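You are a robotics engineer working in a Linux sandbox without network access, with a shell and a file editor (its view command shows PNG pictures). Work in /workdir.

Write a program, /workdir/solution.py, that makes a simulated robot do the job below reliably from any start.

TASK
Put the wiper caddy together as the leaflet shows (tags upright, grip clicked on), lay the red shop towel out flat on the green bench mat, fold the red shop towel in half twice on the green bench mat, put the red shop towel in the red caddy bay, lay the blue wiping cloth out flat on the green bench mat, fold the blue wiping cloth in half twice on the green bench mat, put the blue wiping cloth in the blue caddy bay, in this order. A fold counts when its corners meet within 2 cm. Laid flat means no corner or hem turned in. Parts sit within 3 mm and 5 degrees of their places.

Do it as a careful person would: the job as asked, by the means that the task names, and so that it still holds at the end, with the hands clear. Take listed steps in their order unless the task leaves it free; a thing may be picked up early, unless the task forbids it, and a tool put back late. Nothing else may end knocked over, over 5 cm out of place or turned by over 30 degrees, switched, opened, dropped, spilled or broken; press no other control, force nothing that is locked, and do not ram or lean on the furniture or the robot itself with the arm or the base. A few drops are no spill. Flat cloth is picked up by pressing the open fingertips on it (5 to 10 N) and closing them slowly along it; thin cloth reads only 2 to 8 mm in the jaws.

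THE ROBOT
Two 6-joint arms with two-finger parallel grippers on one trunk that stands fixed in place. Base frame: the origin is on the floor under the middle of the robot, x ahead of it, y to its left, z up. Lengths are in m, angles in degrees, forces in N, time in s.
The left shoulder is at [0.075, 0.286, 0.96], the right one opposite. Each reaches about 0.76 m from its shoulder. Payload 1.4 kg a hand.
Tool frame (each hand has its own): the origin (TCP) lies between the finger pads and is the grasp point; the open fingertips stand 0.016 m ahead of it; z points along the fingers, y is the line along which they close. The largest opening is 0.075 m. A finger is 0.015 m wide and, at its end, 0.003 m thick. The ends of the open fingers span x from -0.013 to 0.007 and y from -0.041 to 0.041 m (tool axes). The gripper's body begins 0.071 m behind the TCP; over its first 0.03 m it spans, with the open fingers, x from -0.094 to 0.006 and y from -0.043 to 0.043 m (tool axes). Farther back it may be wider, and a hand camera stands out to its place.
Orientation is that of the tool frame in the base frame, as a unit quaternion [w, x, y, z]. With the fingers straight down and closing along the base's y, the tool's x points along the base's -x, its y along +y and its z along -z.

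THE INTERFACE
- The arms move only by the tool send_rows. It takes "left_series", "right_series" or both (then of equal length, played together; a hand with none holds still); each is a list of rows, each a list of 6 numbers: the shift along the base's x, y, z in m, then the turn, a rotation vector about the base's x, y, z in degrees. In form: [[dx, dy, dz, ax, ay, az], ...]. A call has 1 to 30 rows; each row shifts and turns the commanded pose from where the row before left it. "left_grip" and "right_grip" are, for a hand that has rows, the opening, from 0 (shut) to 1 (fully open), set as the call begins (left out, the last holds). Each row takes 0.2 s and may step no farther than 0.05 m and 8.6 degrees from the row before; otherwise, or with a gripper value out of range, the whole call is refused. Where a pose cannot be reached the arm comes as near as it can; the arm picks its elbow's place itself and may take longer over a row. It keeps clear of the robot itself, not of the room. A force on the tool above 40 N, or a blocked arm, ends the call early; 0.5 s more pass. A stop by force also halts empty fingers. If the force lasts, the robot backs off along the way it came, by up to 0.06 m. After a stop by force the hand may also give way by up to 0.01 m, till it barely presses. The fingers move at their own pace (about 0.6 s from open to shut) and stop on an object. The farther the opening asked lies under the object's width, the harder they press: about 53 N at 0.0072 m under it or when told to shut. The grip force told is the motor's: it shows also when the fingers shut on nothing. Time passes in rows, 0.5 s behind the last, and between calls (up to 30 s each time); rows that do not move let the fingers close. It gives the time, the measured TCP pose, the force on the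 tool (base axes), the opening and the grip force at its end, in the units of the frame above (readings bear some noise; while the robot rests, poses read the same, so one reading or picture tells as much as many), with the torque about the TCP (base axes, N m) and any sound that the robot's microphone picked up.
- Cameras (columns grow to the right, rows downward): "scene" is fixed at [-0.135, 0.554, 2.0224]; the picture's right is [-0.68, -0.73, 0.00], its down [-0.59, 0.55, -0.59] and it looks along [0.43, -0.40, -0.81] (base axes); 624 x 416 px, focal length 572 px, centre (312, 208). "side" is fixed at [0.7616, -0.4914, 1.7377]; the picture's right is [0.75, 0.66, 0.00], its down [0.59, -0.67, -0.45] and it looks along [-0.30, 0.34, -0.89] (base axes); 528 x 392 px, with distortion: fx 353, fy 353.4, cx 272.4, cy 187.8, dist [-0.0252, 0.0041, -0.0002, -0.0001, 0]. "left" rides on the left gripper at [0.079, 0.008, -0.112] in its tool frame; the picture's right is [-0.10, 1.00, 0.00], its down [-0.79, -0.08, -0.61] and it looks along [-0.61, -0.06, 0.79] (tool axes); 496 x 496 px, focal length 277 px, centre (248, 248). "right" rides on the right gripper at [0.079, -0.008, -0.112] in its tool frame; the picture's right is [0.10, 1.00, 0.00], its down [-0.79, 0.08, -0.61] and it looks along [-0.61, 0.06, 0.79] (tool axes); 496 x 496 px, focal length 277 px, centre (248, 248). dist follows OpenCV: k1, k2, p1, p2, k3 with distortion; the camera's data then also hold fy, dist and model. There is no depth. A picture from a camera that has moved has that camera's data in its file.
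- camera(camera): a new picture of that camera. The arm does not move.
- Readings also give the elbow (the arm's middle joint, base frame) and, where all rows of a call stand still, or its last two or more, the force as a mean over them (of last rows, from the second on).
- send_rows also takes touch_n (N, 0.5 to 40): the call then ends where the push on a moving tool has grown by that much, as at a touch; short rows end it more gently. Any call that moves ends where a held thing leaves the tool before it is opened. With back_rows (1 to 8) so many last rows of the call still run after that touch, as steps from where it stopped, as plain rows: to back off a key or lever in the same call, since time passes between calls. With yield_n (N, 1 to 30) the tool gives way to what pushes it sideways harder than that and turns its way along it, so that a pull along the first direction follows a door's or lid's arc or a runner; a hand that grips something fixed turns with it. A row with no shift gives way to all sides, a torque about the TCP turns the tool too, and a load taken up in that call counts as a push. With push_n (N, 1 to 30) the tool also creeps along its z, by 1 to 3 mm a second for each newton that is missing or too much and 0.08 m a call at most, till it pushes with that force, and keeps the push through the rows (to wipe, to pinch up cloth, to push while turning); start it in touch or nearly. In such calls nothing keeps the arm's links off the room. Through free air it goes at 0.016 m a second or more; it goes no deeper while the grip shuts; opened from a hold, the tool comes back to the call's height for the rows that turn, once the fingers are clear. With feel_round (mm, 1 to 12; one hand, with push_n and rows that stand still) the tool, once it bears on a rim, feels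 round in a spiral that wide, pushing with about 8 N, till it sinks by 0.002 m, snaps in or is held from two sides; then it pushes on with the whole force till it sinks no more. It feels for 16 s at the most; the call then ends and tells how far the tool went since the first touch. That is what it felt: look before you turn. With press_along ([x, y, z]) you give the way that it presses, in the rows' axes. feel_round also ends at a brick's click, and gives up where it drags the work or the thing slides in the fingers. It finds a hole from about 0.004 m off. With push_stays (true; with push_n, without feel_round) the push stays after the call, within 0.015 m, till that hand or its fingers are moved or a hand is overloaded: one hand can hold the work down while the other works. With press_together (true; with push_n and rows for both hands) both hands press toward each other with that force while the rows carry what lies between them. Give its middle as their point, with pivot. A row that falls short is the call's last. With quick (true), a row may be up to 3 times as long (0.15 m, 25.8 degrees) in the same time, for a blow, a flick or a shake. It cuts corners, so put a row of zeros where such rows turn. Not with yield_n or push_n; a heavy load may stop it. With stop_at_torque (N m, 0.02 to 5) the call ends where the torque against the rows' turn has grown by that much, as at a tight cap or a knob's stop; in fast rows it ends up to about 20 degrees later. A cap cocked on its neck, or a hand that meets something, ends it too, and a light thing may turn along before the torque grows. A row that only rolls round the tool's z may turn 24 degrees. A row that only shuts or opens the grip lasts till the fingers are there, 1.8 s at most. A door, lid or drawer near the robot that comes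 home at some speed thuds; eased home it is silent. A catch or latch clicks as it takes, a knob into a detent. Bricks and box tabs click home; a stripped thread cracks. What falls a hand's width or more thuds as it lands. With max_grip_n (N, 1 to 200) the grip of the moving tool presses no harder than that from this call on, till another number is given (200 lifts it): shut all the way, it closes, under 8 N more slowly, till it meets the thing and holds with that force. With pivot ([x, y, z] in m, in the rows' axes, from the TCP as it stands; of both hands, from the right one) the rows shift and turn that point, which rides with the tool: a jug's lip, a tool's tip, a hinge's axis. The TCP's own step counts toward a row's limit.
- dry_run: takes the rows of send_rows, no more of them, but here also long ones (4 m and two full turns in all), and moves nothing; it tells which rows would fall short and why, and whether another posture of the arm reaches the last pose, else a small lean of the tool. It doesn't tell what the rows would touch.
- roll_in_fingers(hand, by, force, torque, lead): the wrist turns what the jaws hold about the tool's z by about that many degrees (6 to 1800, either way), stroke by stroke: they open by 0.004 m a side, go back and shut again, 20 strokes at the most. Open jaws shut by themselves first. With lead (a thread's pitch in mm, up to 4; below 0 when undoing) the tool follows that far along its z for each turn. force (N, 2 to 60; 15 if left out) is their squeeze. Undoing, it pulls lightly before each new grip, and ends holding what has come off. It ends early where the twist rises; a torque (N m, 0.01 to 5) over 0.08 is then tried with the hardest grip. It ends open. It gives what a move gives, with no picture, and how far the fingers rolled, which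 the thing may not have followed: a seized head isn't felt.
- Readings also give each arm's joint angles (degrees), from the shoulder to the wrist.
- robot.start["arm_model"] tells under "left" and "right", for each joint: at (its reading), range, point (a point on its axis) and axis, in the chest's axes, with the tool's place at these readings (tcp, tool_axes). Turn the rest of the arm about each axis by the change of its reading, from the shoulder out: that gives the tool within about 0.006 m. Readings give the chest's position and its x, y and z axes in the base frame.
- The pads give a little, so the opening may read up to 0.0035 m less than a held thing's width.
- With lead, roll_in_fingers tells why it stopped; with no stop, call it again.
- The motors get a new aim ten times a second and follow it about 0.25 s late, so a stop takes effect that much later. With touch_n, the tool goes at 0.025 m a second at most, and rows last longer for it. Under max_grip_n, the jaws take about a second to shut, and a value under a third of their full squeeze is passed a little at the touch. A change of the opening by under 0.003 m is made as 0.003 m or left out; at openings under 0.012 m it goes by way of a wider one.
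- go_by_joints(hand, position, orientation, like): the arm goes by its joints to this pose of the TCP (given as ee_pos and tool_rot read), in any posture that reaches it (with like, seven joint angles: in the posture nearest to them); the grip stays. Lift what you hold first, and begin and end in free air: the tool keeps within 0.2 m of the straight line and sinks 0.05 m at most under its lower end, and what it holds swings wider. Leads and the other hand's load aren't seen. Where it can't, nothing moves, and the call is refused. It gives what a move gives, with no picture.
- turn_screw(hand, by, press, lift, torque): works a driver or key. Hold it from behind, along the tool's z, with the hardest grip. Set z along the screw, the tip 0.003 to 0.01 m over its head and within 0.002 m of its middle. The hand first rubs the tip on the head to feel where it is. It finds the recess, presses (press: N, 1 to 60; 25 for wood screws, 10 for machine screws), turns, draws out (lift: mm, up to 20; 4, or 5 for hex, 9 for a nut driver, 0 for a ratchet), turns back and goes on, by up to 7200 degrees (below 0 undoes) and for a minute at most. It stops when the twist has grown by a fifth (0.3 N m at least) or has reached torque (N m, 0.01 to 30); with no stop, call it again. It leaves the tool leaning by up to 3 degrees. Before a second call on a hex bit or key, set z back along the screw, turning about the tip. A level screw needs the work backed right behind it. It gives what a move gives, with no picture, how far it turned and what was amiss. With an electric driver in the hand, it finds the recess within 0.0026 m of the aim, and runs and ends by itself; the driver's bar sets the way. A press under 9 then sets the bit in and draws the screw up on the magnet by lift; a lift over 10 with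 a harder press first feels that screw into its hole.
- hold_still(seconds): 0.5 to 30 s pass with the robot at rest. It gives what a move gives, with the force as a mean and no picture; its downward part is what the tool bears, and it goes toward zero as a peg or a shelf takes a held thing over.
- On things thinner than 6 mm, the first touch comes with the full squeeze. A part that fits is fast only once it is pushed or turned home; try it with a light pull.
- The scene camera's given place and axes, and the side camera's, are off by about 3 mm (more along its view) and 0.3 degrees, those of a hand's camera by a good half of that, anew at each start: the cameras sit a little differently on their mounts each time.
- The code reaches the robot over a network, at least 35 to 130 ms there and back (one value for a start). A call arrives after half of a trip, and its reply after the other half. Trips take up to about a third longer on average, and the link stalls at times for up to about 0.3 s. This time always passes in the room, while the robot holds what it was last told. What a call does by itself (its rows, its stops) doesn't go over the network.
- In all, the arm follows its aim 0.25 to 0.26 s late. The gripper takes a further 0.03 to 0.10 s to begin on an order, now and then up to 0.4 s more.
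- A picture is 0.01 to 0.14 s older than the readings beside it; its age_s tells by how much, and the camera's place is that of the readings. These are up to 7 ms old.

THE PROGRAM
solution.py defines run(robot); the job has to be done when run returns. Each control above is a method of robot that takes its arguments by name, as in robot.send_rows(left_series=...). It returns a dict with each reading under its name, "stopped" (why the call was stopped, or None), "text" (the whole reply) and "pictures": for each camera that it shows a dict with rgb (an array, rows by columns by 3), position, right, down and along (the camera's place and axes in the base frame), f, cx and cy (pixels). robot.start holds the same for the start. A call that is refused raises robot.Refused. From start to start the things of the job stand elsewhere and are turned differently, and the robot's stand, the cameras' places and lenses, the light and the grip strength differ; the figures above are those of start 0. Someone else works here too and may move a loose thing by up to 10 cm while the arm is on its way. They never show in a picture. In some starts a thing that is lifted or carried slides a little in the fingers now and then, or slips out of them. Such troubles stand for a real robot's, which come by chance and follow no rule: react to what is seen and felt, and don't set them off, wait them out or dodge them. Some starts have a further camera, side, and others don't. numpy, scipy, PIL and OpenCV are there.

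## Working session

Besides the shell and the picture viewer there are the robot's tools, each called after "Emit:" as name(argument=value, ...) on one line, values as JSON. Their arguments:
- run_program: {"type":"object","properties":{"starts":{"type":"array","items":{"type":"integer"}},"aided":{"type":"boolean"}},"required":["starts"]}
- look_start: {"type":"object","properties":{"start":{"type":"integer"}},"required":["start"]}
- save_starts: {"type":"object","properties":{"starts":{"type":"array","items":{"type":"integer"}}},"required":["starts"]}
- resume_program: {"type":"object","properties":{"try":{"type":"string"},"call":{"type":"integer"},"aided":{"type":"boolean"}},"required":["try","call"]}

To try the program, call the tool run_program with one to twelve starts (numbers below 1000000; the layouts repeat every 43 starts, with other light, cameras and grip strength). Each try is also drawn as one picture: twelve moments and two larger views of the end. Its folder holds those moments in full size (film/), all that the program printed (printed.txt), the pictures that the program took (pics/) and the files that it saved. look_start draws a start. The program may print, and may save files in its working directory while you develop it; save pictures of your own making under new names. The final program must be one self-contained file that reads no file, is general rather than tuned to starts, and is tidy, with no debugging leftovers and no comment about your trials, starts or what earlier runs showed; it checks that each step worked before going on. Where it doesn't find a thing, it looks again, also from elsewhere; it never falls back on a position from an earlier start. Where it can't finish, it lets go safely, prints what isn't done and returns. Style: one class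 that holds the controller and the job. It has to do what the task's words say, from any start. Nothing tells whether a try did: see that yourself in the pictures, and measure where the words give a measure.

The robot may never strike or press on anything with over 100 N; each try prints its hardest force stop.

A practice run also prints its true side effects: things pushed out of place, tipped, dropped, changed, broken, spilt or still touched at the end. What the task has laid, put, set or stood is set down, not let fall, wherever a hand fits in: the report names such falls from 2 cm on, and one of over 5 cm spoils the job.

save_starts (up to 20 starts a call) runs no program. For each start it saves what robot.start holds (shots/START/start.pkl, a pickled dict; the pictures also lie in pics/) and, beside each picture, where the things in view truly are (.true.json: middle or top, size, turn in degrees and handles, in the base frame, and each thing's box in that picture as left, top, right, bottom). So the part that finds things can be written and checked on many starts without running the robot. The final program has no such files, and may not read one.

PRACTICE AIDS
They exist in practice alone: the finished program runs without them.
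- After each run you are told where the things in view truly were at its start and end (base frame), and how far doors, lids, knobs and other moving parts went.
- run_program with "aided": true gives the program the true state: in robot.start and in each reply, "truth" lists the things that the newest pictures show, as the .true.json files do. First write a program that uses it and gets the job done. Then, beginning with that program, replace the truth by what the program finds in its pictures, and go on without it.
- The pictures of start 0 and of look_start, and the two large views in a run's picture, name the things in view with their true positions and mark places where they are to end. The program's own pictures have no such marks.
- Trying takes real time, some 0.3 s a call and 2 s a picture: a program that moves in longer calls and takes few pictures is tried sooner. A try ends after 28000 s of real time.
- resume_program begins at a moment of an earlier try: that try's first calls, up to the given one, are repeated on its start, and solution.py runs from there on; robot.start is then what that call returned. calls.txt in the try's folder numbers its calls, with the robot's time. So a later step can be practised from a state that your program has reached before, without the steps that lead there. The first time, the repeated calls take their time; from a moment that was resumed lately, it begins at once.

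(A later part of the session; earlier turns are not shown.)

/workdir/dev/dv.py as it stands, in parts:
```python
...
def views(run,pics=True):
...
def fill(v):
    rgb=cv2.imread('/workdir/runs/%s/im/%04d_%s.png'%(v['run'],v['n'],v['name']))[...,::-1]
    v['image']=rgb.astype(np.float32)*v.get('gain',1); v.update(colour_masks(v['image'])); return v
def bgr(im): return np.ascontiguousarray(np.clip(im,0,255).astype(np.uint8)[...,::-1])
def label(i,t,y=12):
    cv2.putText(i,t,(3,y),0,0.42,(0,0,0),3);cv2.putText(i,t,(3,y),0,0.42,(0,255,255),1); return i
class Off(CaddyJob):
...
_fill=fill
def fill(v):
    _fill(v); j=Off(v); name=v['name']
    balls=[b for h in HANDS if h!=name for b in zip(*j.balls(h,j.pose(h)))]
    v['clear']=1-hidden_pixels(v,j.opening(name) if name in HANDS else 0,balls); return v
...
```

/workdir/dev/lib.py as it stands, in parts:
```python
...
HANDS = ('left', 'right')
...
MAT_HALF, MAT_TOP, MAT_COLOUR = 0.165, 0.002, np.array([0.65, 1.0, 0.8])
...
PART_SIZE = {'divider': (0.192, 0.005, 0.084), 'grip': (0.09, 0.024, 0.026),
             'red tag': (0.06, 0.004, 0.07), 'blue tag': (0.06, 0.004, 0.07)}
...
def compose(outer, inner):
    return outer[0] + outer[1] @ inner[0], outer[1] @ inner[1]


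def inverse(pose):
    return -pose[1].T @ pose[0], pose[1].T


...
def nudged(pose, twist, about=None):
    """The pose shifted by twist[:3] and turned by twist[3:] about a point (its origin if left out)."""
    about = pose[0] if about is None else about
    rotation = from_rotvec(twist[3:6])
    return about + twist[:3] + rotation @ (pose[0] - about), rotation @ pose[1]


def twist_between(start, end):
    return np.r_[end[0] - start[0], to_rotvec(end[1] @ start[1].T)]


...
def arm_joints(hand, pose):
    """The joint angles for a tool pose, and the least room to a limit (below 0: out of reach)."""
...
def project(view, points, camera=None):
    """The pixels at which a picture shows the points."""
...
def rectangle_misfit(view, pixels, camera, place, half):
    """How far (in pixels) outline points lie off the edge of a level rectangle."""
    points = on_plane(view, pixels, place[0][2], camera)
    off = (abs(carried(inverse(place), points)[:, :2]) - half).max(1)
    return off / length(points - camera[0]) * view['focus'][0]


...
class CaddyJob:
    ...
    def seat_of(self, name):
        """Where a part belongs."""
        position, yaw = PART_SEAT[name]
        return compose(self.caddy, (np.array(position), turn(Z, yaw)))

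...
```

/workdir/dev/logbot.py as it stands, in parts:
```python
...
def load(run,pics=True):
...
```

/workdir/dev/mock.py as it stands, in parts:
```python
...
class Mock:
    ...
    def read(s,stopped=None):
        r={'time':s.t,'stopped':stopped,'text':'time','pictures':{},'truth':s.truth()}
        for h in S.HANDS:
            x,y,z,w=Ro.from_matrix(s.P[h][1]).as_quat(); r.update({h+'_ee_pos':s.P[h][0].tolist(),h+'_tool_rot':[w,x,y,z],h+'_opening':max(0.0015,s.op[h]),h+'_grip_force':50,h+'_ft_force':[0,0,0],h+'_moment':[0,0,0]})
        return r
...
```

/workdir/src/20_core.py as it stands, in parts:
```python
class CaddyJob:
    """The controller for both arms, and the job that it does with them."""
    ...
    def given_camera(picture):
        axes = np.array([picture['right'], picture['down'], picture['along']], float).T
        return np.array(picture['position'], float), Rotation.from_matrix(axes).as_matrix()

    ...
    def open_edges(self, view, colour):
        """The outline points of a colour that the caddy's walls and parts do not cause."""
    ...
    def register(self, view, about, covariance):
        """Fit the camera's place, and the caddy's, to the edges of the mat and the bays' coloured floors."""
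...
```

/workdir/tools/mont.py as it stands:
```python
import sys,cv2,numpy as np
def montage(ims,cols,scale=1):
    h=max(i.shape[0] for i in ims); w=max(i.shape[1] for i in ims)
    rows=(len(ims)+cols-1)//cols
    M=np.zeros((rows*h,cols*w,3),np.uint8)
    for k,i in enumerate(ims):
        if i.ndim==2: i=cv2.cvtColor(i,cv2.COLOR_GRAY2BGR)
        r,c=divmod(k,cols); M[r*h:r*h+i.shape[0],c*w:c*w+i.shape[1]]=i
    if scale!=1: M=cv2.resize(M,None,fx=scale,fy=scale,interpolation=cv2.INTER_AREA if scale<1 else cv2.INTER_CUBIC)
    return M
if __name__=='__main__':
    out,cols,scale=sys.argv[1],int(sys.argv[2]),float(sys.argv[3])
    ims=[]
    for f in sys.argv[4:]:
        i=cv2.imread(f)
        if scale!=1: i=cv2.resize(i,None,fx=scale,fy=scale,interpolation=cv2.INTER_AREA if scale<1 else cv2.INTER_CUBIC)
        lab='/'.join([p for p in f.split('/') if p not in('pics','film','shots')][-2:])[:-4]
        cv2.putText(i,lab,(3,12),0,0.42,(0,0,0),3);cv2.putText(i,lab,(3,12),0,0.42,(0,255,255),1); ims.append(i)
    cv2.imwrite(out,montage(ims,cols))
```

View /workdir/v/a.png

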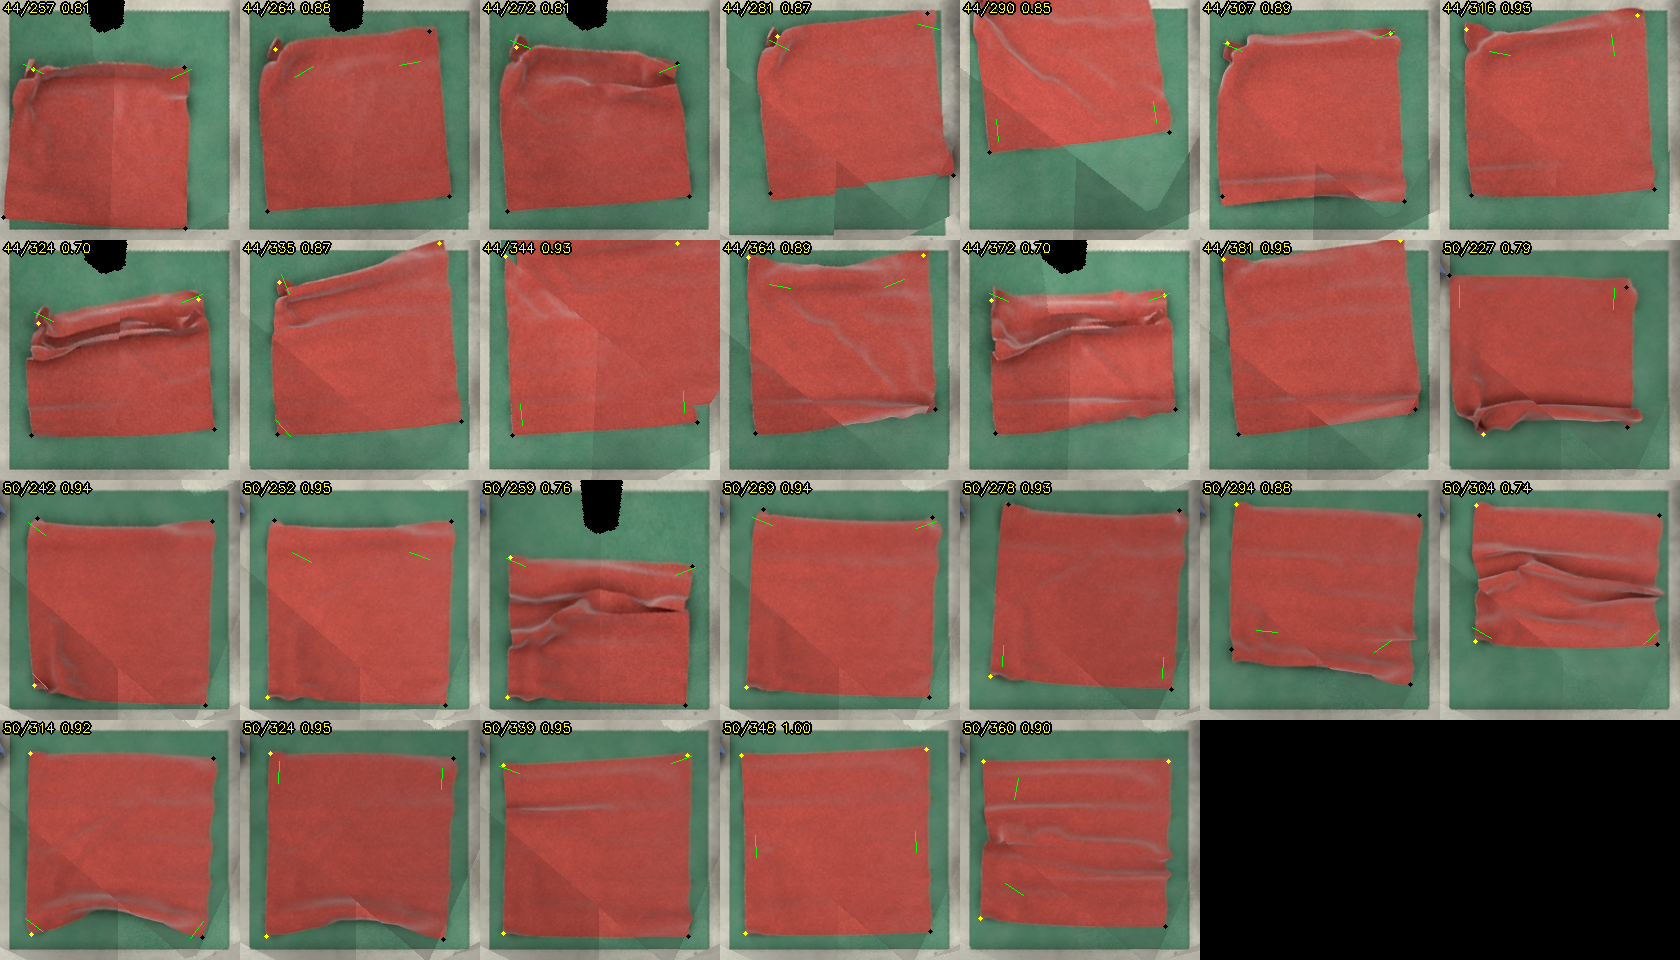

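```bash
cd /workdir; for s in 43 45 47; do echo $s; grep -E "PINCH width|^TOP" runs/045_start$s/dev.txt | awk '{ if ($1=="TOP") printf " ->%s", $5; else printf "  | w%s %s%s", $3,$4,$5 } END {print ""}'; done; grep -n -E " look |ASTRAY|STOP" runs/045_start44/dev.txt | sed -n '50,90p' | cut -c1-150
```

```text
43
 ->0.23 ->0.18  | w0.135 [0.0033,0.0039] ->0.21  | w0.176 [0.003,0.0021] ->0.47  | w0.219 [0.0024,0.0024] ->0.5  | w0.175 [0.0021,0.0024] ->0.59  | w0.167 [0.0024,0.003] ->0.64  | w0.189 [0.0018,0.0021] ->0.7  | w0.219 [0.0021,0.0021] ->0.82 ->0.87 ->0.75 ->0.91 ->0.93  | w0.242 [0.0021,0.0024] ->0.93
45
 ->0.24 ->0.17  | w0.105 [0.0051,0.0033] ->0.21  | w0.179 [0.0022,0.0029] ->0.33  | w0.162 [0.0022,0.0031] ->0.34  | w0.254 [0.0022,0.0018] ->0.52  | w0.134 [0.0029,0.0026] ->0.66  | w0.202 [0.0022,0.0024] ->0.73  | w0.237 [0.0024,0.002] ->0.94 ->0.93 ->0.81 ->0.95 ->0.93  | w0.25 [0.002,0.0024] ->1.0 ->0.49 ->0.49 ->0.51  | w0.251 [0.0022,0.0024] ->0.45
47
 ->0.23 ->0.16  | w0.107 [0.0048,0.0036] ->0.24  | w0.204 [0.0019,0.0029] ->0.44  | w0.215 [0.0024,0.0031] ->0.45  | w0.286 [0.0019,0.0022] ->0.48  | w0.209 [0.002,0.0014] ->0.67  | w0.177 [0.002,0.0058] ->0.61  | w0.186 [0.0026,0.0032] ->0.61  | w0.189 [0.0026,0.0056] ->0.72  | w0.206 [0.0026,0.002] ->0.68  | w0.198 [0.002,0.0019] ->0.8  | w0.247 [0.002,0.0024] ->0.89 ->0.86 ->0.68
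274:226 look left support 256 innov [-0.3 -0.3 -0.8] [-0.1  -0.01 -0.13] caddy [  39.6 -306.2] 0.00
275:227 look right support 312 innov [-0.3 -0.5  0.5] [ 0.29 -0.03 -0.27] caddy [  39.2 -305. ] -0.06
297:243 look left support 249 innov [-0.3 -0.4 -0.3] [-0.09  0.03  0.05] caddy [  39.3 -305.6] 0.02
298:244 look right support 315 innov [ 0.1 -0.8  0.4] [ 0.18  0.   -0.07] caddy [  39.6 -304.8] 0.03
316:256 look left support 188 innov [ 0.4 -0.1  0.4] [-0.1  -0.04  0.17] caddy [  39.7 -305.5] 0.15
317:257 look right support 259 innov [-0.6 -0.2  0.1] [ 0.22  0.09 -0.  ] caddy [  39.5 -304.9] 0.00
330:263 look left support 250 innov [-0.   0.2  0.2] [-0.05  0.04  0.15] caddy [  39.3 -305.2] 0.02
331:264 look right support 315 innov [ 0.1 -0.7  0.2] [ 0.1  -0.09 -0.12] caddy [  39.7 -304.8] 0.03
345:271 look left support 252 innov [ 0.2  0.4 -0.1] [ 0.03 -0.06  0.2 ] caddy [  39.2 -305.5] 0.03
346:272 look right support 319 innov [-0.2 -0.7  0.2] [ 0.08 -0.04 -0.08] caddy [  39.6 -304.8] 0.02
359:278 look left support 66 innov [ 0.3 -3.8  0.9] [-0.48 -0.17  0.02] caddy [  39.9 -304.7] 0.04
360:279 look right support 277 innov [-0.6 -0.1 -0.2] [ 0.07  0.06 -0.01] caddy [  39.3 -304.8] 0.01
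362:281 look left support 65 innov [2.  0.1 2.8] [-0.28 -0.41  0.07] caddy [  42.4 -304.7] -0.12
375:287 look left support 223 innov [-0.1  0.4  0.2] [ 0.03 -0.02  0.03] caddy [  39.6 -305.5] 0.05
376:288 look right support 284 innov [ 0.2 -0.6  0.2] [ 0.04  0.02 -0.09] caddy [  39.4 -304.8] 0.05
378:290 look left support 141 innov [-2.6 -2.   2. ] [-0.2   0.15 -0.17] caddy [  43.1 -304.5] 0.35
396:303 look left support 251 innov [-0.3  0.5  0.5] [-0.06 -0.1   0.05] caddy [  39.7 -305.3] 0.10
397:304 look right support 305 innov [-0.4 -0.7  0.1] [-0.01 -0.02 -0.06] caddy [  39.6 -304.9] 0.03
399:ASTRAY
400:307 look left support 210 innov [-6.3  0.7 -7.8] [ 0.61  1.3  -0.22] caddy [  40.8 -305.4] 0.15
413:313 look left support 244 innov [ 0.1  0.3 -0.2] [-0.09 -0.03  0.05] caddy [  39.4 -305.4] 0.05
414:314 look right support 302 innov [-0.1 -0.6  0. ] [ 0.    0.06 -0.06] caddy [  39.5 -304.8] 0.03
416:316 look left support 180 innov [ 0.5 -2.3  5. ] [-0.49 -0.26 -0.06] caddy [  40.3 -302.8] 0.47
430:323 look left support 253 innov [-0.   0.4 -0.1] [ 0.04 -0.01  0.04] caddy [  39.5 -305.1] 0.12
431:324 look right support 319 innov [-0.4 -0.2  0.2] [ 0.11  0.02 -0.13] caddy [  39.7 -304.8] 0.04
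444:ASTRAY
445:ASTRAY
446:332 look left support 236 innov [ 1.7 -2.3  5.2] [-0.58 -0.92 -0.22] caddy [  39.3 -305.2] 0.07
447:333 look right support 302 innov [-0.9 -0.   0.5] [0.08 0.07 0.11] caddy [  39.5 -304.8] 0.04
449:335 look left support 203 innov [-4.3  1.4 -3.4] [0.42 0.7  0.11] caddy [  40.4 -304.8] 0.14
462:341 look left support 183 innov [-5.3  1.6 -3.6] [0.57 0.43 0.12] caddy [  40.  -307.1] 0.39
463:342 look right support 287 innov [-0.5  0.1  0. ] [0.15 0.18 0.01] caddy [  39.3 -304.8] 0.04
465:344 look left support 5 innov [0.2 0.5 1.9] [-0.31 -0.3   0.13] caddy [  39.3 -304.8] 0.04
485:360 survey 10r 2s t=624 | l [-157.7, 147.2, 300.9] e[-26.3, 17.0, -32.2] F[-0.9, 0.0, -1.0] op 0.0/41 | r [-133.0, -132.5, 328.5] e[-3.4, -1.9, -1
487:361 look left support 184 innov [ 2.4 -0.7 -2.9] [ 0.35 -0.1   0.28] caddy [  39.6 -305.7] -0.21
488:362 look right support 307 innov [-0.9  0.2  0.6] [ 0.12 -0.05  0.1 ] caddy [  39.4 -304.9] 0.03
490:364 look left support 197 innov [-1.3  0.1  1.1] [-0.06  0.11 -0.12] caddy [  39.8 -303.8] 0.04
504:371 look left support 249 innov [-0.4  0.9 -2.3] [0.17 0.4  0.12] caddy [  39.4 -305. ] -0.14
505:372 look right support 318 innov [-0.9 -0.1 -0.2] [0.02 0.   0.06] caddy [  39.5 -304.9] 0.02
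518:378 look left support 221 innov [-1.4  0.8 -1.6] [0.11 0.31 0.05] caddy [  39.3 -305. ] -0.17
519:379 look right support 282 innov [-0.2 -0.3 -0.1] [ 0.14  0.03 -0.06] caddy [  39.4 -304.7] 0.05
```

```bash
cd /workdir; cat dev/dv.py; cat dev/logbot.py; ls runs/045_start44 | head -20
```

```text
import sys,pickle,cv2,numpy as np
sys.path.insert(0,'/workdir/dev'); sys.path.insert(0,'/workdir/tools')
from lib import *
from mont import montage
from logbot import load
np.set_printoptions(precision=4,suppress=True,linewidth=200)
def views(run,pics=True):
    out={}
    with open('/workdir/runs/%s/views.pkl'%run,'rb') as f:
        while True:
            try: v=pickle.load(f)
            except Exception: break
            out[v['n']]=v
    for v in out.values(): v['run']=run; v['gain']=next((u['gain'] for u in out.values() if u['name']==v['name'] and u.get('gain') is not None),1)
    if pics:
        for v in out.values(): fill(v)
    return out
def fill(v):
    rgb=cv2.imread('/workdir/runs/%s/im/%04d_%s.png'%(v['run'],v['n'],v['name']))[...,::-1]
    v['image']=rgb.astype(np.float32)*v.get('gain',1); v.update(colour_masks(v['image'])); return v
def bgr(im): return np.ascontiguousarray(np.clip(im,0,255).astype(np.uint8)[...,::-1])
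def label(i,t,y=12):
    cv2.putText(i,t,(3,y),0,0.42,(0,0,0),3);cv2.putText(i,t,(3,y),0,0.42,(0,255,255),1); return i
class Off(CaddyJob):
    def __init__(s,v):
        s.bench=v['bench']; s.caddy=v['caddy']; s.v=v
        s.play={h:np.zeros(6) for h in HANDS}; s.error={h:np.zeros(len(ERROR_SPREAD)) for h in HANDS}
    def pose(s,h): return s.v['hands'][h][0]
    def opening(s,h): return s.v['hands'][h][1]
_fill=fill
def fill(v):
    _fill(v); j=Off(v); name=v['name']
    balls=[b for h in HANDS if h!=name for b in zip(*j.balls(h,j.pose(h)))]
    v['clear']=1-hidden_pixels(v,j.opening(name) if name in HANDS else 0,balls); return v
def true(v,name,key='centre'): return np.array(v['truth'][name][key])-np.array(v['truth']['green bench mat']['top'])+MAT_TOP*Z
NAME = {'red': 'red shop towel', 'blue': 'blue wiping cloth'}
import pickle,time,numpy as np,cv2,os
class Log:
    """dev wrapper: records every call"""
    def __init__(s,robot):
        s._r=robot; s.start=robot.start; s.Refused=robot.Refused; s.n=0; s.f=open('log.pkl','wb'); s.t0=time.time()
        os.makedirs('im',exist_ok=True)
        s.truth={}
        s._rec('start',{},robot.start,0)
    def _rec(s,name,kw,r,dt):
        d=dict(r); P={}
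        for c,p in (r.get('pictures') or {}).items():
            p=dict(p); fn='im/%04d_%s.png'%(s.n,c); cv2.imwrite(fn,p.pop('rgb')[...,::-1],[cv2.IMWRITE_PNG_COMPRESSION,1]); p['file']=fn; P[c]=p
        d['pictures']=P
        for t in r.get('truth') or []: s.truth[t['name']]=t
        pickle.dump((s.n,name,kw,d,dt),s.f); s.f.flush()
    def __getattr__(s,name):
        fn=getattr(s._r,name)
        def call(**kw):
            t=time.time(); s.n+=1
            r=fn(**kw); s._rec(name,kw,r,time.time()-t); return r
        return call
def load(run,pics=True):
    out=[]
    with open(run+'/log.pkl','rb') as f:
        while True:
            try: e=pickle.load(f)
            except Exception: break
            if pics:
                for p in e[3]['pictures'].values(): p['rgb']=cv2.imread(run+'/'+p['file'])[...,::-1].copy()
            out.append(e)
    return out
calls.txt
cloths.pkl
dev.txt
film
film.png
im
log.pkl
pics
plans.pkl
printed.txt
solution.py
st
views.pkl
```

```bash
cd /workdir/dev; cat > t31.py <<'E'
from dv import *
run=sys.argv[1]; V=views(run,False); L={e[0]:e for e in load('/workdir/runs/'+run,False)}
ims=[]
for n in map(int,sys.argv[2].split(',')):
    v=fill(V[n]); im=bgr(v['image']); sq=np.array([[1,1,0],[-1,1,0],[-1,-1,0],[1,-1,0]])*MAT_HALF
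    cv2.polylines(im,[project(v,sq).astype(np.int32)],True,(0,255,255),1)
    k=max(i for i in L if i<n and 'left_ee_pos' in L[i][3]); r=L[k][3]; p=L[n][3]['pictures'][v['name']]
    print(n,k,r[v['name']+'_joint angles'],r[v['name']+'_ee_pos'],np.round(p['position'],4),np.round(p['along'],3),p.get('age_s'),r[v['name']+'_ft_force'])
    ims.append(label(cv2.resize(im,(330,330)),str(n)))
cv2.imwrite('/workdir/v/a.png',montage(ims,5))
E
python3 t31.py 045_start44 271,278,281,287,290,306,307,330,331,332; sed -n '356,362p;395,400p;440,449p;485,486p' ../runs/045_start44/dev.txt | cut -c1-260
```

```text
271 270 [35.2, 6.3, 0.0, 75.6, 85.0, 88.4, 18.3] [0.2919, 0.1138, 1.0733] [0.2006 0.1602 1.1645] [ 0.688 -0.347 -0.638] 0.039 [-1.1, 1.3, -1.5]
278 277 [35.4, 6.0, 0.0, 75.7, 84.6, 88.7, 18.5] [0.2922, 0.1135, 1.0743] [0.2002 0.1597 1.165 ] [ 0.695 -0.349 -0.628] 0.027 [2.3, 0.1, 2.2]
281 280 [34.6, 36.6, 0.0, 47.1, 74.2, 88.4, 3.2] [0.4379, 0.0305, 1.0195] [0.346  0.1016 1.0931] [ 0.684 -0.53  -0.501] 0.046 [-1.2, 0.6, -1.8]
287 286 [34.6, 6.0, 0.0, 76.4, 84.3, 88.1, 17.4] [0.2936, 0.116, 1.0712] [0.2023 0.163  1.1625] [ 0.686 -0.353 -0.636] 0.031 [-1.4, 0.2, -0.7]
290 289 [32.3, 40.1, 0.0, 41.6, 76.7, 88.3, 3.5] [0.4542, 0.0416, 1.0174] [0.3598 0.1085 1.0911] [ 0.7   -0.498 -0.512] 0.049 [-3.5, 1.6, -2.3]
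306 305 [32.9, 42.3, 0.0, 35.7, 79.9, 88.4, 3.1] [0.4546, 0.0368, 1.0256] [0.3613 0.1044 1.0976] [ 0.697 -0.509 -0.506] 0.048 [-2.6, 2.8, -2.1]
307 305 [32.9, 42.3, 0.0, 35.7, 79.9, 88.4, 3.1] [0.4546, 0.0368, 1.0256] [0.3605 0.1048 1.0942] [ 0.689 -0.504 -0.521] 0.045 [-2.6, 2.8, -2.1]
330 329 [34.2, 6.5, 0.0, 73.4, 85.4, 88.5, 17.1] [0.2993, 0.1167, 1.0818] [0.2057 0.1642 1.1707] [ 0.705 -0.358 -0.612] 0.043 [-0.6, 0.4, 0.3]
331 329 [34.2, 6.5, 0.0, 73.4, 85.4, 88.5, 17.1] [0.2993, 0.1167, 1.0818] [0.2051 0.164  1.1695] [ 0.7   -0.356 -0.619] 0.054 [-0.6, 0.4, 0.3]
332 329 [34.2, 6.5, 0.0, 73.4, 85.4, 88.5, 17.1] [0.2993, 0.1167, 1.0818] [0.2051 0.164  1.1697] [ 0.701 -0.357 -0.618] 0.047 [-0.6, 0.4, 0.3]
STROKE off [array([163., 137.,  -6.]), array([ 146., -141.,    8.])]
276 stroke 4r 3s t=471 | l [157.5, 136.5, 67.1] e[-1.7, -1.8, -3.3] F[-2.3, 0.6, -0.3] op 0.0/42 | r [137.5, -142.0, 81.1] e[-3.2, 2.0, -1.6] F[1.0, 0.5, -1.1] op 0.0/37  
277 survey 10r 2s t=473 | l [-129.8, 128.9, 330.4] e[-0.1, -1.4, 0.4] F[2.3, 0.1, 2.2] op 0.0/42 | r [-134.9, -134.6, 327.8] e[-4.9, -4.3, -2.1] F[-0.2, -0.9, -1.6] op 0.0/37  
278 look left support 66 innov [ 0.3 -3.8  0.9] [-0.48 -0.17  0.02] caddy [  39.9 -304.7] 0.04
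279 look right support 277 innov [-0.6 -0.1 -0.2] [ 0.07  0.06 -0.01] caddy [  39.3 -304.8] 0.01
280 whole_cloth 8r 2s t=476 | l [16.7, 45.7, 264.7] e[-1.4, 1.2, 2.0] F[-1.2, 0.6, -1.8] op 0.0/41 | r [-170.6, -426.2, 251.3] e[-2.1, 1.0, 1.3] F[-1.6, 0.2, -0.9] op 0.0/37  
281 look left support 65 innov [2.  0.1 2.8] [-0.28 -0.41  0.07] caddy [  42.4 -304.7] -0.12
302 survey 10r 3s t=524 | l [-129.5, 127.7, 331.9] e[0.3, -2.3, 1.8] F[-0.1, 0.1, -0.8] op 0.0/37 | r [-133.9, -131.0, 331.1] e[-3.6, -1.4, 1.1] F[-1.5, -0.5, -1.5] op 0.0/38  
303 look left support 251 innov [-0.3  0.5  0.5] [-0.06 -0.1   0.05] caddy [  39.7 -305.3] 0.10
304 look right support 305 innov [-0.4 -0.7  0.1] [-0.01 -0.02 -0.06] caddy [  39.6 -304.9] 0.03
305 whole_cloth 8r 2s t=526 | l [32.9, 50.7, 271.6] e[11.5, -5.8, 6.2] F[-2.6, 2.8, -2.1] op 0.0/36 | r [-173.1, -428.7, 248.3] e[-4.1, -1.0, -1.5] F[-1.4, 0.5, 0.0] op 0.0/38  
ASTRAY
307 look left support 210 innov [-6.3  0.7 -7.8] [ 0.61  1.3  -0.22] caddy [  40.8 -305.4] 0.15
327 stroke 10r 8s t=567 | l [156.6, 156.0, 13.4] e[1.4, -2.4, 3.7] F[-3.5, 1.7, -0.1] op 0.0/36 | r [177.4, -115.1, 22.1] e[-2.8, 6.3, 13.0] F[1.7, 0.5, 0.6] op 0.0/39  
STROKE off [array([160., 155.,  -2.]), array([ 183., -113.,    7.])]
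328 stroke 4r 3s t=568 | l [153.9, 157.1, 68.4] e[-2.7, 0.3, -5.1] F[0.2, -0.6, 0.0] op 0.0/37 | r [172.9, -117.7, 75.9] e[-4.3, -2.4, -5.7] F[-1.6, -0.3, -0.6] op 0.0/39  
329 survey 10r 2s t=571 | l [-122.8, 131.5, 337.3] e[6.9, 1.1, 7.9] F[-0.6, 0.4, 0.3] op 0.0/36 | r [-130.1, -133.1, 329.3] e[-0.6, -2.4, -0.7] F[-0.9, 0.2, -1.5] op 0.0/39  
ASTRAY
ASTRAY
332 look left support 236 innov [ 1.7 -2.3  5.2] [-0.58 -0.92 -0.22] caddy [  39.3 -305.2] 0.07
333 look right support 302 innov [-0.9 -0.   0.5] [0.08 0.07 0.11] caddy [  39.5 -304.8] 0.04
334 whole_cloth 8r 2s t=574 | l [22.8, 46.7, 262.3] e[1.2, 2.1, -0.9] F[1.0, -1.1, 0.7] op 0.0/36 | r [-173.2, -428.2, 250.9] e[-4.7, -1.1, 0.9] F[-1.8, 1.7, -1.6] op 0.0/39  
335 look left support 203 innov [-4.3  1.4 -3.4] [0.42 0.7  0.11] caddy [  40.4 -304.8] 0.14
360 survey 10r 2s t=624 | l [-157.7, 147.2, 300.9] e[-26.3, 17.0, -32.2] F[-0.9, 0.0, -1.0] op 0.0/41 | r [-133.0, -132.5, 328.5] e[-3.4, -1.9, -1.4] F[-0.7, -0.9, -0.9] op 0.0/37  STOP None
    >> ['left hand out of reach, approached as far as the arm can: row 10 (row 10: joint 4 at its end (1 is at the shoulder); short by 0.011 m and 3.0 degrees)']
```

View /workdir/v/a.png

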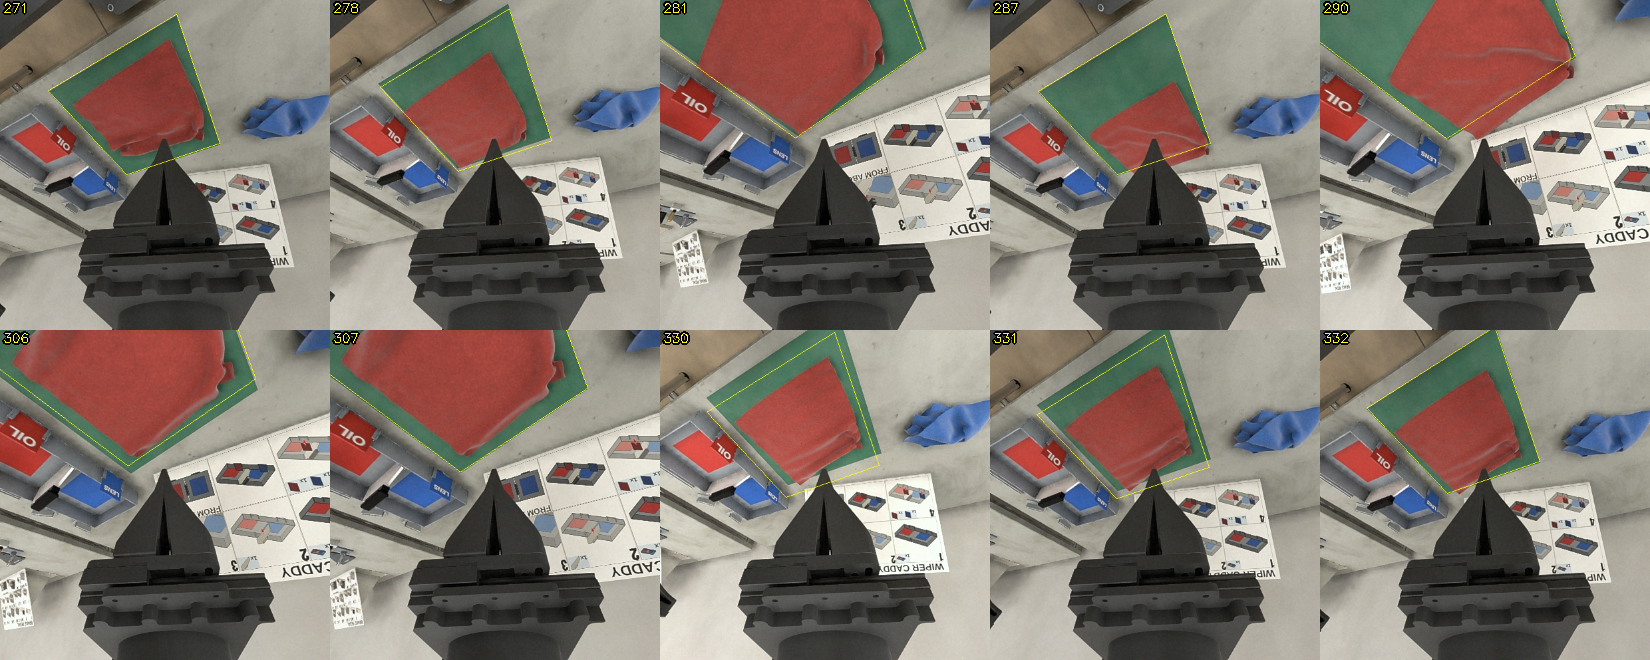

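```bash
cd /workdir/dev; cat > t32.py <<'E'
from dv import *
run=sys.argv[1]; h=sys.argv[2]; lo,hi=map(int,sys.argv[3].split('-')); L=load('/workdir/runs/'+run,False); V=views(run,False)
def rp(r):
    w,x,y,z=r[h+'_tool_rot']; return np.array(r[h+'_ee_pos']),Rotation.from_quat([x,y,z,w]).as_matrix()
c=rp(L[0][3]); mount=compose(inverse(c),CaddyJob.given_camera(L[0][3]['pictures'][h]))
for n,name,kw,r,dt in L[1:]:
    if name=='send_rows' and h+'_series' in kw:
        for row in kw[h+'_series']: c=nudged(c,np.r_[row[:3],np.radians(row[3:])])
        t=twist_between(c,rp(r)); q=np.degrees(arm_joints(h,c)[0]); q2=np.degrees(arm_joints(h,rp(r))[0])
        if lo<=n<=hi: print(n,len(kw[h+'_series']),'%.1f'%r['time'],q.round(0),'dq',(q2-q).round(1),r['stopped'] or '')
    if name=='camera' and kw['camera']==h and lo<=n<=hi:
        t=compose(CaddyJob.given_camera(r['pictures'][h]),inverse(mount)); q2=np.degrees(arm_joints(h,t)[0]); v=fill(V[n])
        j=Off(v); j.parts={}; j.empty_bays=[]; j.caddy=None; t=compose(inverse(v['bench']),t); v['camera']=compose(t,mount)
        x,_=j.register(v,t[0],np.diag([0.01]*3+[0.05]*3)**2)
        print('   pic',n,'dq',(q2-q).round(1),'free fit',(x[:3]*1000).round(1),np.degrees(x[3:]).round(2),v['support'])
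E
python3 t32.py 045_start44 left 255-345 | grep -B1 pic | cut -c1-170
```

```text
255 11 435.2 [35.  6. 75. 85. 88. 18.] dq [ 0.1 -0.2 -0.3  0.4  0.4 -0.2] 
   pic 256 dq [-0.1 -0.2 -0.4  0.4  0.3 -0.1] free fit [-2.4  8.1 -4.7] [ 5.24  2.64 -2.26] 135
--
262 10 447.7 [35.  6. 75. 85. 88. 18.] dq [ 0.2 -0.   0.1  0.1  0.1  0. ] 
   pic 263 dq [ 0.2 -0.1  0.2  0.1  0.1  0.1] free fit [-1.1  8.6 -4.3] [ 5.13  2.81 -2.12] 198
--
270 8 460.6 [35.  6. 75. 85. 88. 18.] dq [ 0.3  0.1  0.5 -0.2  0.1  0.4] 
   pic 271 dq [ 0.3  0.   0.7 -0.2  0.2  0.5] free fit [-1.3  8.9 -4.6] [ 5.22  2.73 -2.01] 199
--
277 10 473.3 [35.  6. 75. 85. 88. 18.] dq [ 0.4 -0.2  0.6 -0.5  0.4  0.7] 
   pic 278 dq [ 0.4 -0.2  0.5 -0.5  0.4  0.7] free fit [1.8 6.2 0.5] [ 4.75  1.8  -1.98] 166
280 8 475.9 [35. 38. 44. 76. 88.  3.] dq [ 0.1 -1.5  2.7 -1.4  0.1 -0. ] 
   pic 281 dq [ 0.  -1.7  2.9 -1.6  0.1  0.1] free fit [-2.1  6.6 -8.4] [ 5.65  2.84 -1.87] 103
--
286 11 489.1 [35.  6. 75. 85. 88. 18.] dq [-0.2 -0.   1.3 -0.8 -0.  -0.2] 
   pic 287 dq [-0.2 -0.1  1.3 -0.8 -0.1 -0.2] free fit [-1.7  7.5 -3.8] [ 5.39  2.72 -2.1 ] 170
289 8 491.9 [32. 41. 40. 78. 88.  3.] dq [ 0.1 -0.8  1.9 -1.  -0.   0.3] 
   pic 290 dq [ 0.1 -0.9  2.2 -1.  -0.   0.3] free fit [ -5.5   6.4 -10.7] [ 5.85  3.4  -1.94] 96
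--
302 10 523.6 [35.  6. 75. 85. 88. 18.] dq [ 0.4  0.3 -0.2  0.   0.1  0.2] 
   pic 303 dq [ 0.4  0.1 -0.1 -0.   0.1  0.2] free fit [-1.6  8.5 -4.5] [ 5.16  2.68 -2.08] 199
305 8 526.2 [33. 43. 35. 83. 88.  3.] dq [-0.1 -0.6  0.7 -3.4  0.1  0. ] 
   pic 306 dq [-0.1 -0.7  1.3 -3.8  0.  -0. ] free fit [ -9.1   9.2 -19.6] [ 6.81  4.77 -1.93] 154
   pic 307 dq [-0.1 -0.7  2.5 -4.  -0.   0. ] free fit [ -6.3   7.3 -14.1] [ 6.2   3.8  -1.96] 154
--
312 10 539.4 [35.  6. 75. 85. 88. 18.] dq [-0.8  0.1  0.8 -0.2  0.  -0.8] 
   pic 313 dq [-0.8 -0.1  0.9 -0.3 -0.  -0.8] free fit [-0.9  8.7 -4.9] [ 5.11  2.9  -2.1 ] 192
315 8 542.1 [34. 36. 47. 74. 88.  3.] dq [-0.1  0.1 -0.  -0.4  0.1  0. ] 
   pic 316 dq [-0.1 -0.2  0.4 -0.6  0.   0. ] free fit [-3.7  5.8 -7.5] [ 5.66  2.73 -1.83] 140
--
322 14 557.5 [35.  6. 75. 85. 88. 18.] dq [-0.5 -0.1  0.8 -0.4  0.2 -0.4] 
   pic 323 dq [-0.5 -0.2  0.9 -0.4  0.2 -0.4] free fit [-0.9  8.  -4.5] [ 5.27  2.89 -2.03] 200
--
329 10 570.7 [35.  6. 75. 85. 88. 18.] dq [-0.7  0.4 -1.7  0.2  0.2 -0.6] 
   pic 330 dq [-0.7  0.4 -2.   0.3  0.1 -0.6] free fit [4.1 4.2 7.6] [ 3.52 -0.15 -2.13] 175
   pic 331 dq [-0.5  0.4 -1.5  0.3  0.1 -0.6] free fit [2.6 5.5 3.8] [ 4.02  0.82 -2.06] 186
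   pic 332 dq [-0.5  0.4 -1.6  0.3  0.1 -0.6] free fit [0.7 6.6 0.1] [ 4.51  1.54 -2.06] 191
334 8 573.9 [34. 39. 45. 76. 88.  3.] dq [-0.3 -1.   2.6 -1.7 -0.1 -0.1] 
   pic 335 dq [-0.3 -1.2  2.7 -1.7 -0.1 -0. ] free fit [-3.   7.1 -7.7] [ 5.65  2.79 -1.87] 144
--
340 11 587.7 [35.  6. 77. 85. 88. 18.] dq [-0.6  1.2 -0.7  0.  -0.3 -0.4] 
   pic 341 dq [-0.6  1.1 -0.5 -0.1 -0.4 -0.4] free fit [-1.6  8.5 -4.4] [ 4.99  2.84 -2.14] 187
343 8 590.7 [33. 47. 29. 86. 88.  3.] dq [-0.   0.4 -2.7 -8.5  0.1  0.1] 
   pic 344 dq [-0.1 -0.3 -1.6 -9.2  0.1  0.1] free fit [0. 0. 0.] [0. 0. 0.] 1
```

```bash
cd /workdir/dev; cat > t33.py <<'E'
from dv import *
from dv import _fill
import glob
for s in (43,44,45,47,48,50,51,53):
    run='045_start%d'%s; V=views(run,False); o=[]; a=[]
    for n,v in V.items():
        if 'support' not in v: continue
        _fill(v); j=Off(v); j.parts={k:j.seat_of(k) for k in PART_SIZE} if v['caddy'] else {}
        e=j.open_edges(v,'green')
        if len(e)>40:
            off=rectangle_misfit(v,e,v['camera'],(MAT_TOP*Z,np.eye(3)),MAT_HALF); sh=(abs(off)<1.5).mean(); a.append(sh)
            if sh<0.8: o.append('%d%s:%d/%d'%(n,v['name'][0],sh*len(e),len(e)))
        for k in ('image','red','green','blue'): del v[k]
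    print(s,len(a),np.percentile(a,[5,20,50]).round(2),*o)
E
python3 t33.py; python3 t32.py 045_start53 left 160-350 | grep -B1 pic | cut -c1-170 | head -70
```

```text
43 58 [0.99 1.   1.  ]
44 67 [0.57 1.   1.  ] 7l:129/192 180l:61/143 278l:66/166 281l:54/103 344l:0/100
45 74 [0.95 1.   1.  ] 60l:122/194 61r:168/314
47 63 [0.99 1.   1.  ] 68r:127/172
48 46 [0.95 1.   1.  ] 38r:0/41
50 77 [0.99 1.   1.  ]
51 75 [0.99 1.   1.  ]
53 65 [0.99 1.   1.  ] 70r:104/160
171 4 239.3 [-5.  3. 94. 84. 90. -1.] dq [-0.   0.2  0.2 -0.1 -0.2 -0.2] 
   pic 172 dq [-0.1  0.2  0.1 -0.  -0.3 -0.4] free fit [ 1.7 -0.4  1.8] [ 0.03 -5.64  1.08] 133
173 6 241.4 [-11.  38.  52.  75.  90.  -0.] dq [ 0.2 -0.4 -0.3  0.9 -0.1  0.1] 
   pic 174 dq [ 0.2 -0.2 -0.9  1.1 -0.   0.1] free fit [0. 0. 0.] [0. 0. 0.] 19
--
184 8 263.8 [30.  2. 82. 82. 88.  9.] dq [-0.1  0.5 -0.4 -0.  -0.3 -0.2] 
   pic 185 dq [-0.1  0.3 -0.2 -0.1 -0.2 -0.1] free fit [ -4.4 -18.5   5.3] [-3.5  -5.02  1.21] 160
--
196 11 295.0 [30.  2. 82. 82. 88. 10.] dq [ 0.2 -0.   0.6 -0.4 -0.   0.7] 
   pic 197 dq [ 0.1 -0.1  0.7 -0.4 -0.1  0.5] free fit [ -4.6 -19.    5.6] [-3.54 -5.01  1.3 ] 187
--
214 15 323.7 [30.  2. 82. 82. 88. 10.] dq [ 0.3 -0.2  0.6 -0.5 -0.1  0.5] 
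   pic 215 dq [ 0.3 -0.3  0.7 -0.4 -0.   0.4] free fit [ -4.  -18.5   4.8] [-3.53 -4.75  1.31] 187
--
230 13 358.6 [31.  2. 83. 82. 89. 10.] dq [-0.1 -0.6  1.  -0.4  0.   0.4] 
   pic 231 dq [-0.1 -0.6  1.1 -0.4  0.1  0.4] free fit [ -4.5 -18.7   5.7] [-3.41 -5.09  1.32] 178
--
245 12 386.0 [30.  2. 83. 82. 89. 10.] dq [-0.1 -0.2  0.5 -0.1 -0.4  0.2] 
   pic 246 dq [-0.2 -0.3  0.6 -0.1 -0.3  0. ] free fit [ -4.6 -19.5   5. ] [-3.49 -4.73  1.53] 165
--
258 11 414.0 [31.  2. 83. 82. 89. 10.] dq [-0.5 -0.3  0.8 -0.  -0.2 -0.5] 
   pic 259 dq [-0.5 -0.4  0.8  0.  -0.2 -0.5] free fit [ -4.4 -18.2   5.3] [-3.37 -5.13  1.25] 187
--
271 10 439.2 [31.  2. 83. 82. 89. 10.] dq [ 0.  -0.3  0.7 -0.4 -0.2 -0.3] 
   pic 272 dq [-0.  -0.4  0.8 -0.4 -0.2 -0.3] free fit [ -5.3 -19.9   5.9] [-3.55 -5.01  0.98] 185
--
279 7 450.3 [31.  2. 83. 82. 89. 10.] dq [ 0.4 -0.3  0.6  0.2  0.1  0.3] 
   pic 280 dq [ 0.5 -0.2  0.5  0.2  0.1  0.3] free fit [ -5.  -19.8   5.7] [-3.53 -5.11  0.99] 187
--
286 7 461.7 [30.  2. 83. 82. 89. 10.] dq [ 0.1 -0.3  1.3 -0.8 -0.3 -0.1] 
   pic 287 dq [ 0.1 -0.4  1.3 -0.8 -0.2 -0.1] free fit [ -4.8 -19.2   5.2] [-3.49 -5.07  0.96] 187
--
294 8 475.3 [31.  2. 83. 82. 89. 10.] dq [ 0.5 -0.3  0.4  0.2 -0.2  0.2] 
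   pic 295 dq [ 0.5 -0.3  0.4  0.2 -0.1  0.2] free fit [ -5.6 -19.5   5.5] [-3.58 -5.09  1.  ] 177
--
302 12 489.0 [30.  2. 83. 82. 89. 10.] dq [ 0.  -0.1  0.4 -0.3 -0.4  0.3] 
   pic 303 dq [-0.  -0.1  0.4 -0.3 -0.3  0.3] free fit [ -5.4 -19.    5.5] [-3.46 -5.06  1.31] 161
--
316 10 519.2 [31.  2. 83. 82. 89. 10.] dq [ 0.3 -0.2  0.3 -0.4 -0.2  0.4] 
   pic 317 dq [ 0.3 -0.2  0.4 -0.4 -0.2  0.4] free fit [ -4.8 -18.4   5.5] [-3.59 -5.01  1.2 ] 185
--
323 10 531.1 [30.  2. 83. 82. 89. 10.] dq [-0.2  1.3 -1.5  0.6 -0.1 -0.3] 
   pic 324 dq [-0.3  1.3 -1.4  0.6 -0.1 -0.3] free fit [ -4.5 -18.8   5.3] [-3.45 -5.05  1.2 ] 185
--
337 10 562.1 [ 33.   6. 110.  55.  93.   9.] dq [ -2.4  -4.1 -26.5  26.4  -4.5  -0.5] 
   pic 338 dq [ -2.3  -4.2 -26.3  26.5  -4.4  -0.6] free fit [-21.2  -8.2 -26.3] [0.12 0.27 1.12] 206
   pic 339 dq [ -2.3  -4.2 -25.8  26.5  -4.5  -0.5] free fit [-18.   -9.8 -19.8] [-0.44 -0.75  1.27] 208
   pic 340 dq [ -2.3  -4.2 -25.6  26.5  -4.5  -0.5] free fit [-16.2 -11.1 -16.6] [-0.83 -1.36  1.27] 212
342 8 565.4 [37. 34. 83. 50. 95. -3.] dq [ -1.7  -5.9 -22.5  25.   -5.1   0.2] 
   pic 343 dq [ -1.8  -6.1 -22.1  24.8  -5.1   0.2] free fit [ -2.6 -16.1   5.3] [-4.01 -4.33  1.  ] 169
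   pic 344 dq [ -1.8  -6.1 -22.1  24.8  -5.1   0.2] free fit [ -2.5 -16.2   5.2] [-4.   -4.32  0.97] 169
   pic 345 dq [ -1.8  -6.2 -22.1  24.8  -5.1   0.2] free fit [ -2.5 -16.3   5.3] [-3.99 -4.33  0.98] 169
```

```bash
cd /workdir/dev; cat > t34.py <<'E'
from dv import *
import glob
def show(run,h,lo,hi):
    for n,name,kw,r,dt in load('/workdir/runs/'+run,False):
        if lo<=n<=hi and h+'_joint angles' in r and name!='camera': print(run,n,len(kw.get(h+'_series',[])),'%.1f'%r['time'],r[h+'_joint angles'],r[h+'_ft_force'],r['stopped'] or '', [l for l in r['text'].split('\n') if not l.startswith(('time','left_','right_','chest','left j','right j','stops so'))])
show('045_start44','left',273,277); show('045_start44','left',325,329); show('045_start53','left',326,337)
for d in sorted(glob.glob('/workdir/runs/04[345]_start*')):
    L=load(d,False); t=open(d+'/dev.txt').read()
    print(d[-12:],[min(r[h+'_joint angles'][3] for n,name,kw,r,dt in L if h+'_joint angles' in r) for h in HANDS],t.count('ASTRAY'),end=' | ')
E
python3 t34.py | cut -c1-2500; python3 -c "
import pickle; s=pickle.load(open('/workdir/shots/0/start.pkl','rb')); m=s['arm_model']['left']
print([(j['at'],j['range']) for j in (m['joints'] if 'joints' in m else m)])"
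```

```text
045_start44 273 11 465.0 [22.5, 54.2, 0.0, 66.8, 41.3, 88.6, 3.0] [-0.2, -0.9, 0.6]  []
045_start44 274 7 467.0 [20.9, 60.5, 0.0, 61.8, 41.9, 88.4, 1.6] [-1.3, 0.8, -0.1]  []
045_start44 275 8 469.2 [17.8, 71.6, 0.0, 38.7, 49.6, 89.6, -1.6] [-4.2, 1.3, 0.7]  []
045_start44 276 4 470.6 [18.3, 64.3, 0.0, 40.4, 53.4, 90.2, -1.4] [-2.3, 0.6, -0.3]  []
045_start44 277 10 473.3 [35.4, 6.0, 0.0, 75.7, 84.6, 88.7, 18.5] [2.3, 0.1, 2.2]  []
045_start44 325 11 561.9 [25.1, 46.5, 0.0, 83.3, 33.3, 88.4, 3.0] [-0.7, 0.3, 0.9]  []
045_start44 326 7 563.9 [24.0, 50.3, 0.0, 81.7, 32.5, 88.4, 2.0] [0.5, 0.1, 2.2]  []
045_start44 327 10 566.6 [16.2, 68.9, 0.0, 44.5, 47.5, 89.3, -5.5] [-3.5, 1.7, -0.1]  []
045_start44 328 4 568.0 [16.4, 65.8, 0.0, 38.1, 57.6, 89.6, -5.6] [0.2, -0.6, 0.0]  []
045_start44 329 10 570.7 [34.2, 6.5, 0.0, 73.4, 85.4, 88.5, 17.1] [-0.6, 0.4, 0.3]  []
045_start53 326 23 536.9 [21.1, 40.5, 0.0, 65.0, 56.9, 83.3, -3.5] [-2.1, 1.1, -0.1]  ['left hand out of reach, approached as far as the arm can: row 19 (row 19: the arm would meet the other arm; short by 0.009 m and 0.0 degrees)', 'right hand out of reach, approached as far as the arm can: row 19 (row 19: the arm would meet the other arm; short by 0.007 m and 4.0 degrees)']
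045_start53 327 12 540.8 [18.7, 65.8, 0.0, 48.7, 63.5, 71.8, -68.7] [-2.4, 0.3, 0.1]  []
045_start53 328 8 543.0 [18.5, 67.1, 0.0, 50.2, 61.1, 71.7, -68.9] [2.4, -1.4, 9.2]  []
045_start53 329 1 544.5 [18.4, 67.5, 0.0, 49.5, 61.2, 71.7, -69.0] [0.3, 0.4, 7.0]  []
045_start53 330 3 545.7 [18.4, 66.4, 0.0, 45.7, 66.7, 71.4, -69.2] [-1.5, 0.1, -0.3]  []
045_start53 331 9 548.2 [29.1, 9.2, 0.0, 79.3, 83.4, 75.3, -60.9] [1.1, -1.1, -0.2]  []
045_start53 332 1 549.1 [27.8, 8.1, 0.0, 79.4, 85.6, 74.8, -62.6] [-1.2, -0.8, -0.4]  []
045_start53 333 15 553.0 [22.3, 39.7, 0.0, 98.5, 27.3, 79.9, -69.4] [1.4, 0.3, 0.6]  []
045_start53 334 11 555.8 [18.7, 72.4, 0.0, 43.9, 79.6, 70.6, -72.5] [-0.6, -1.0, 0.4]  []
045_start53 335 8 558.1 [17.8, 71.8, 0.0, 41.4, 70.4, 74.0, -73.1] [-1.7, 0.2, 0.1]  []
045_start53 336 4 559.5 [17.8, 64.2, 0.0, 37.3, 78.4, 74.1, -73.6] [-3.1, 0.4, -1.1]  []
045_start53 337 10 562.1 [30.4, 2.3, 0.0, 83.1, 81.3, 88.8, 9.0] [-1.0, 1.3, -1.1]  []
s/043_start0 [27.7, 30.9] 0 | s/043_start1 [36.0, 48.2] 0 | /043_start16 [30.8, 37.2] 0 | /043_start17 [28.5, 33.4] 0 | /043_start18 [34.1, 32.8] 0 | /043_start19 [31.8, 25.2] 0 | s/043_start2 [43.9, 42.7] 0 | /043_start21 [50.7, 43.6] 0 | /043_start25 [21.3, 43.4] 0 | /043_start28 [36.2, 32.9] 0 | s/043_start3 [39.0, 33.7] 0 | s/043_start8 [33.5, 34.9] 0 | s/044_start0 [29.7, 33.2] 0 | s/044_start1 [30.1, 33.3] 4 | /044_start16 [32.4, 30.7] 0 | /044_start17 [34.4, 29.9] 0 | /044_start18 [31.3, 30.0] 0 | /044_start19 [33.0, 33.8] 0 | s/044_start2 [34.7, 31.1] 0 | /044_start21 [32.0, 31.4] 0 | /044_start25 [29.9, 37.9] 0 | /044_start28 [33.5, 31.9] 0 | s/044_start3 [34.3, 30.9] 0 | s/044_start8 [28.9, 27.2] 0 | /045_start43 [34.3, 33.9] 0 | /045_start44 [26.1, 33.1] 3 | /045_start45 [34.6, 32.9] 0 | /045_start46 [48.9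, 33.3] 0 | /045_start47 [32.1, 32.4] 0 | /045_start48 [34.9, 34.7] 0 | /045_start49 [45.5, 33.1] 0 | /045_start50 [36.7, 30.9] 0 | /045_start51 [31.8, 36.2] 0 | /045_start52 [36.9, 33.2] 0 | /045_start53 [34.3, 33.5] 6 | /045_start54 [43.8, 32.6] 0 | Traceback (most recent call last):
  File "<string>", line 3, in <module>
    print([(j['at'],j['range']) for j in (m['joints'] if 'joints' in m else m)])
            ~^^^^^^
TypeError: string indices must be integers, not 'str'
```

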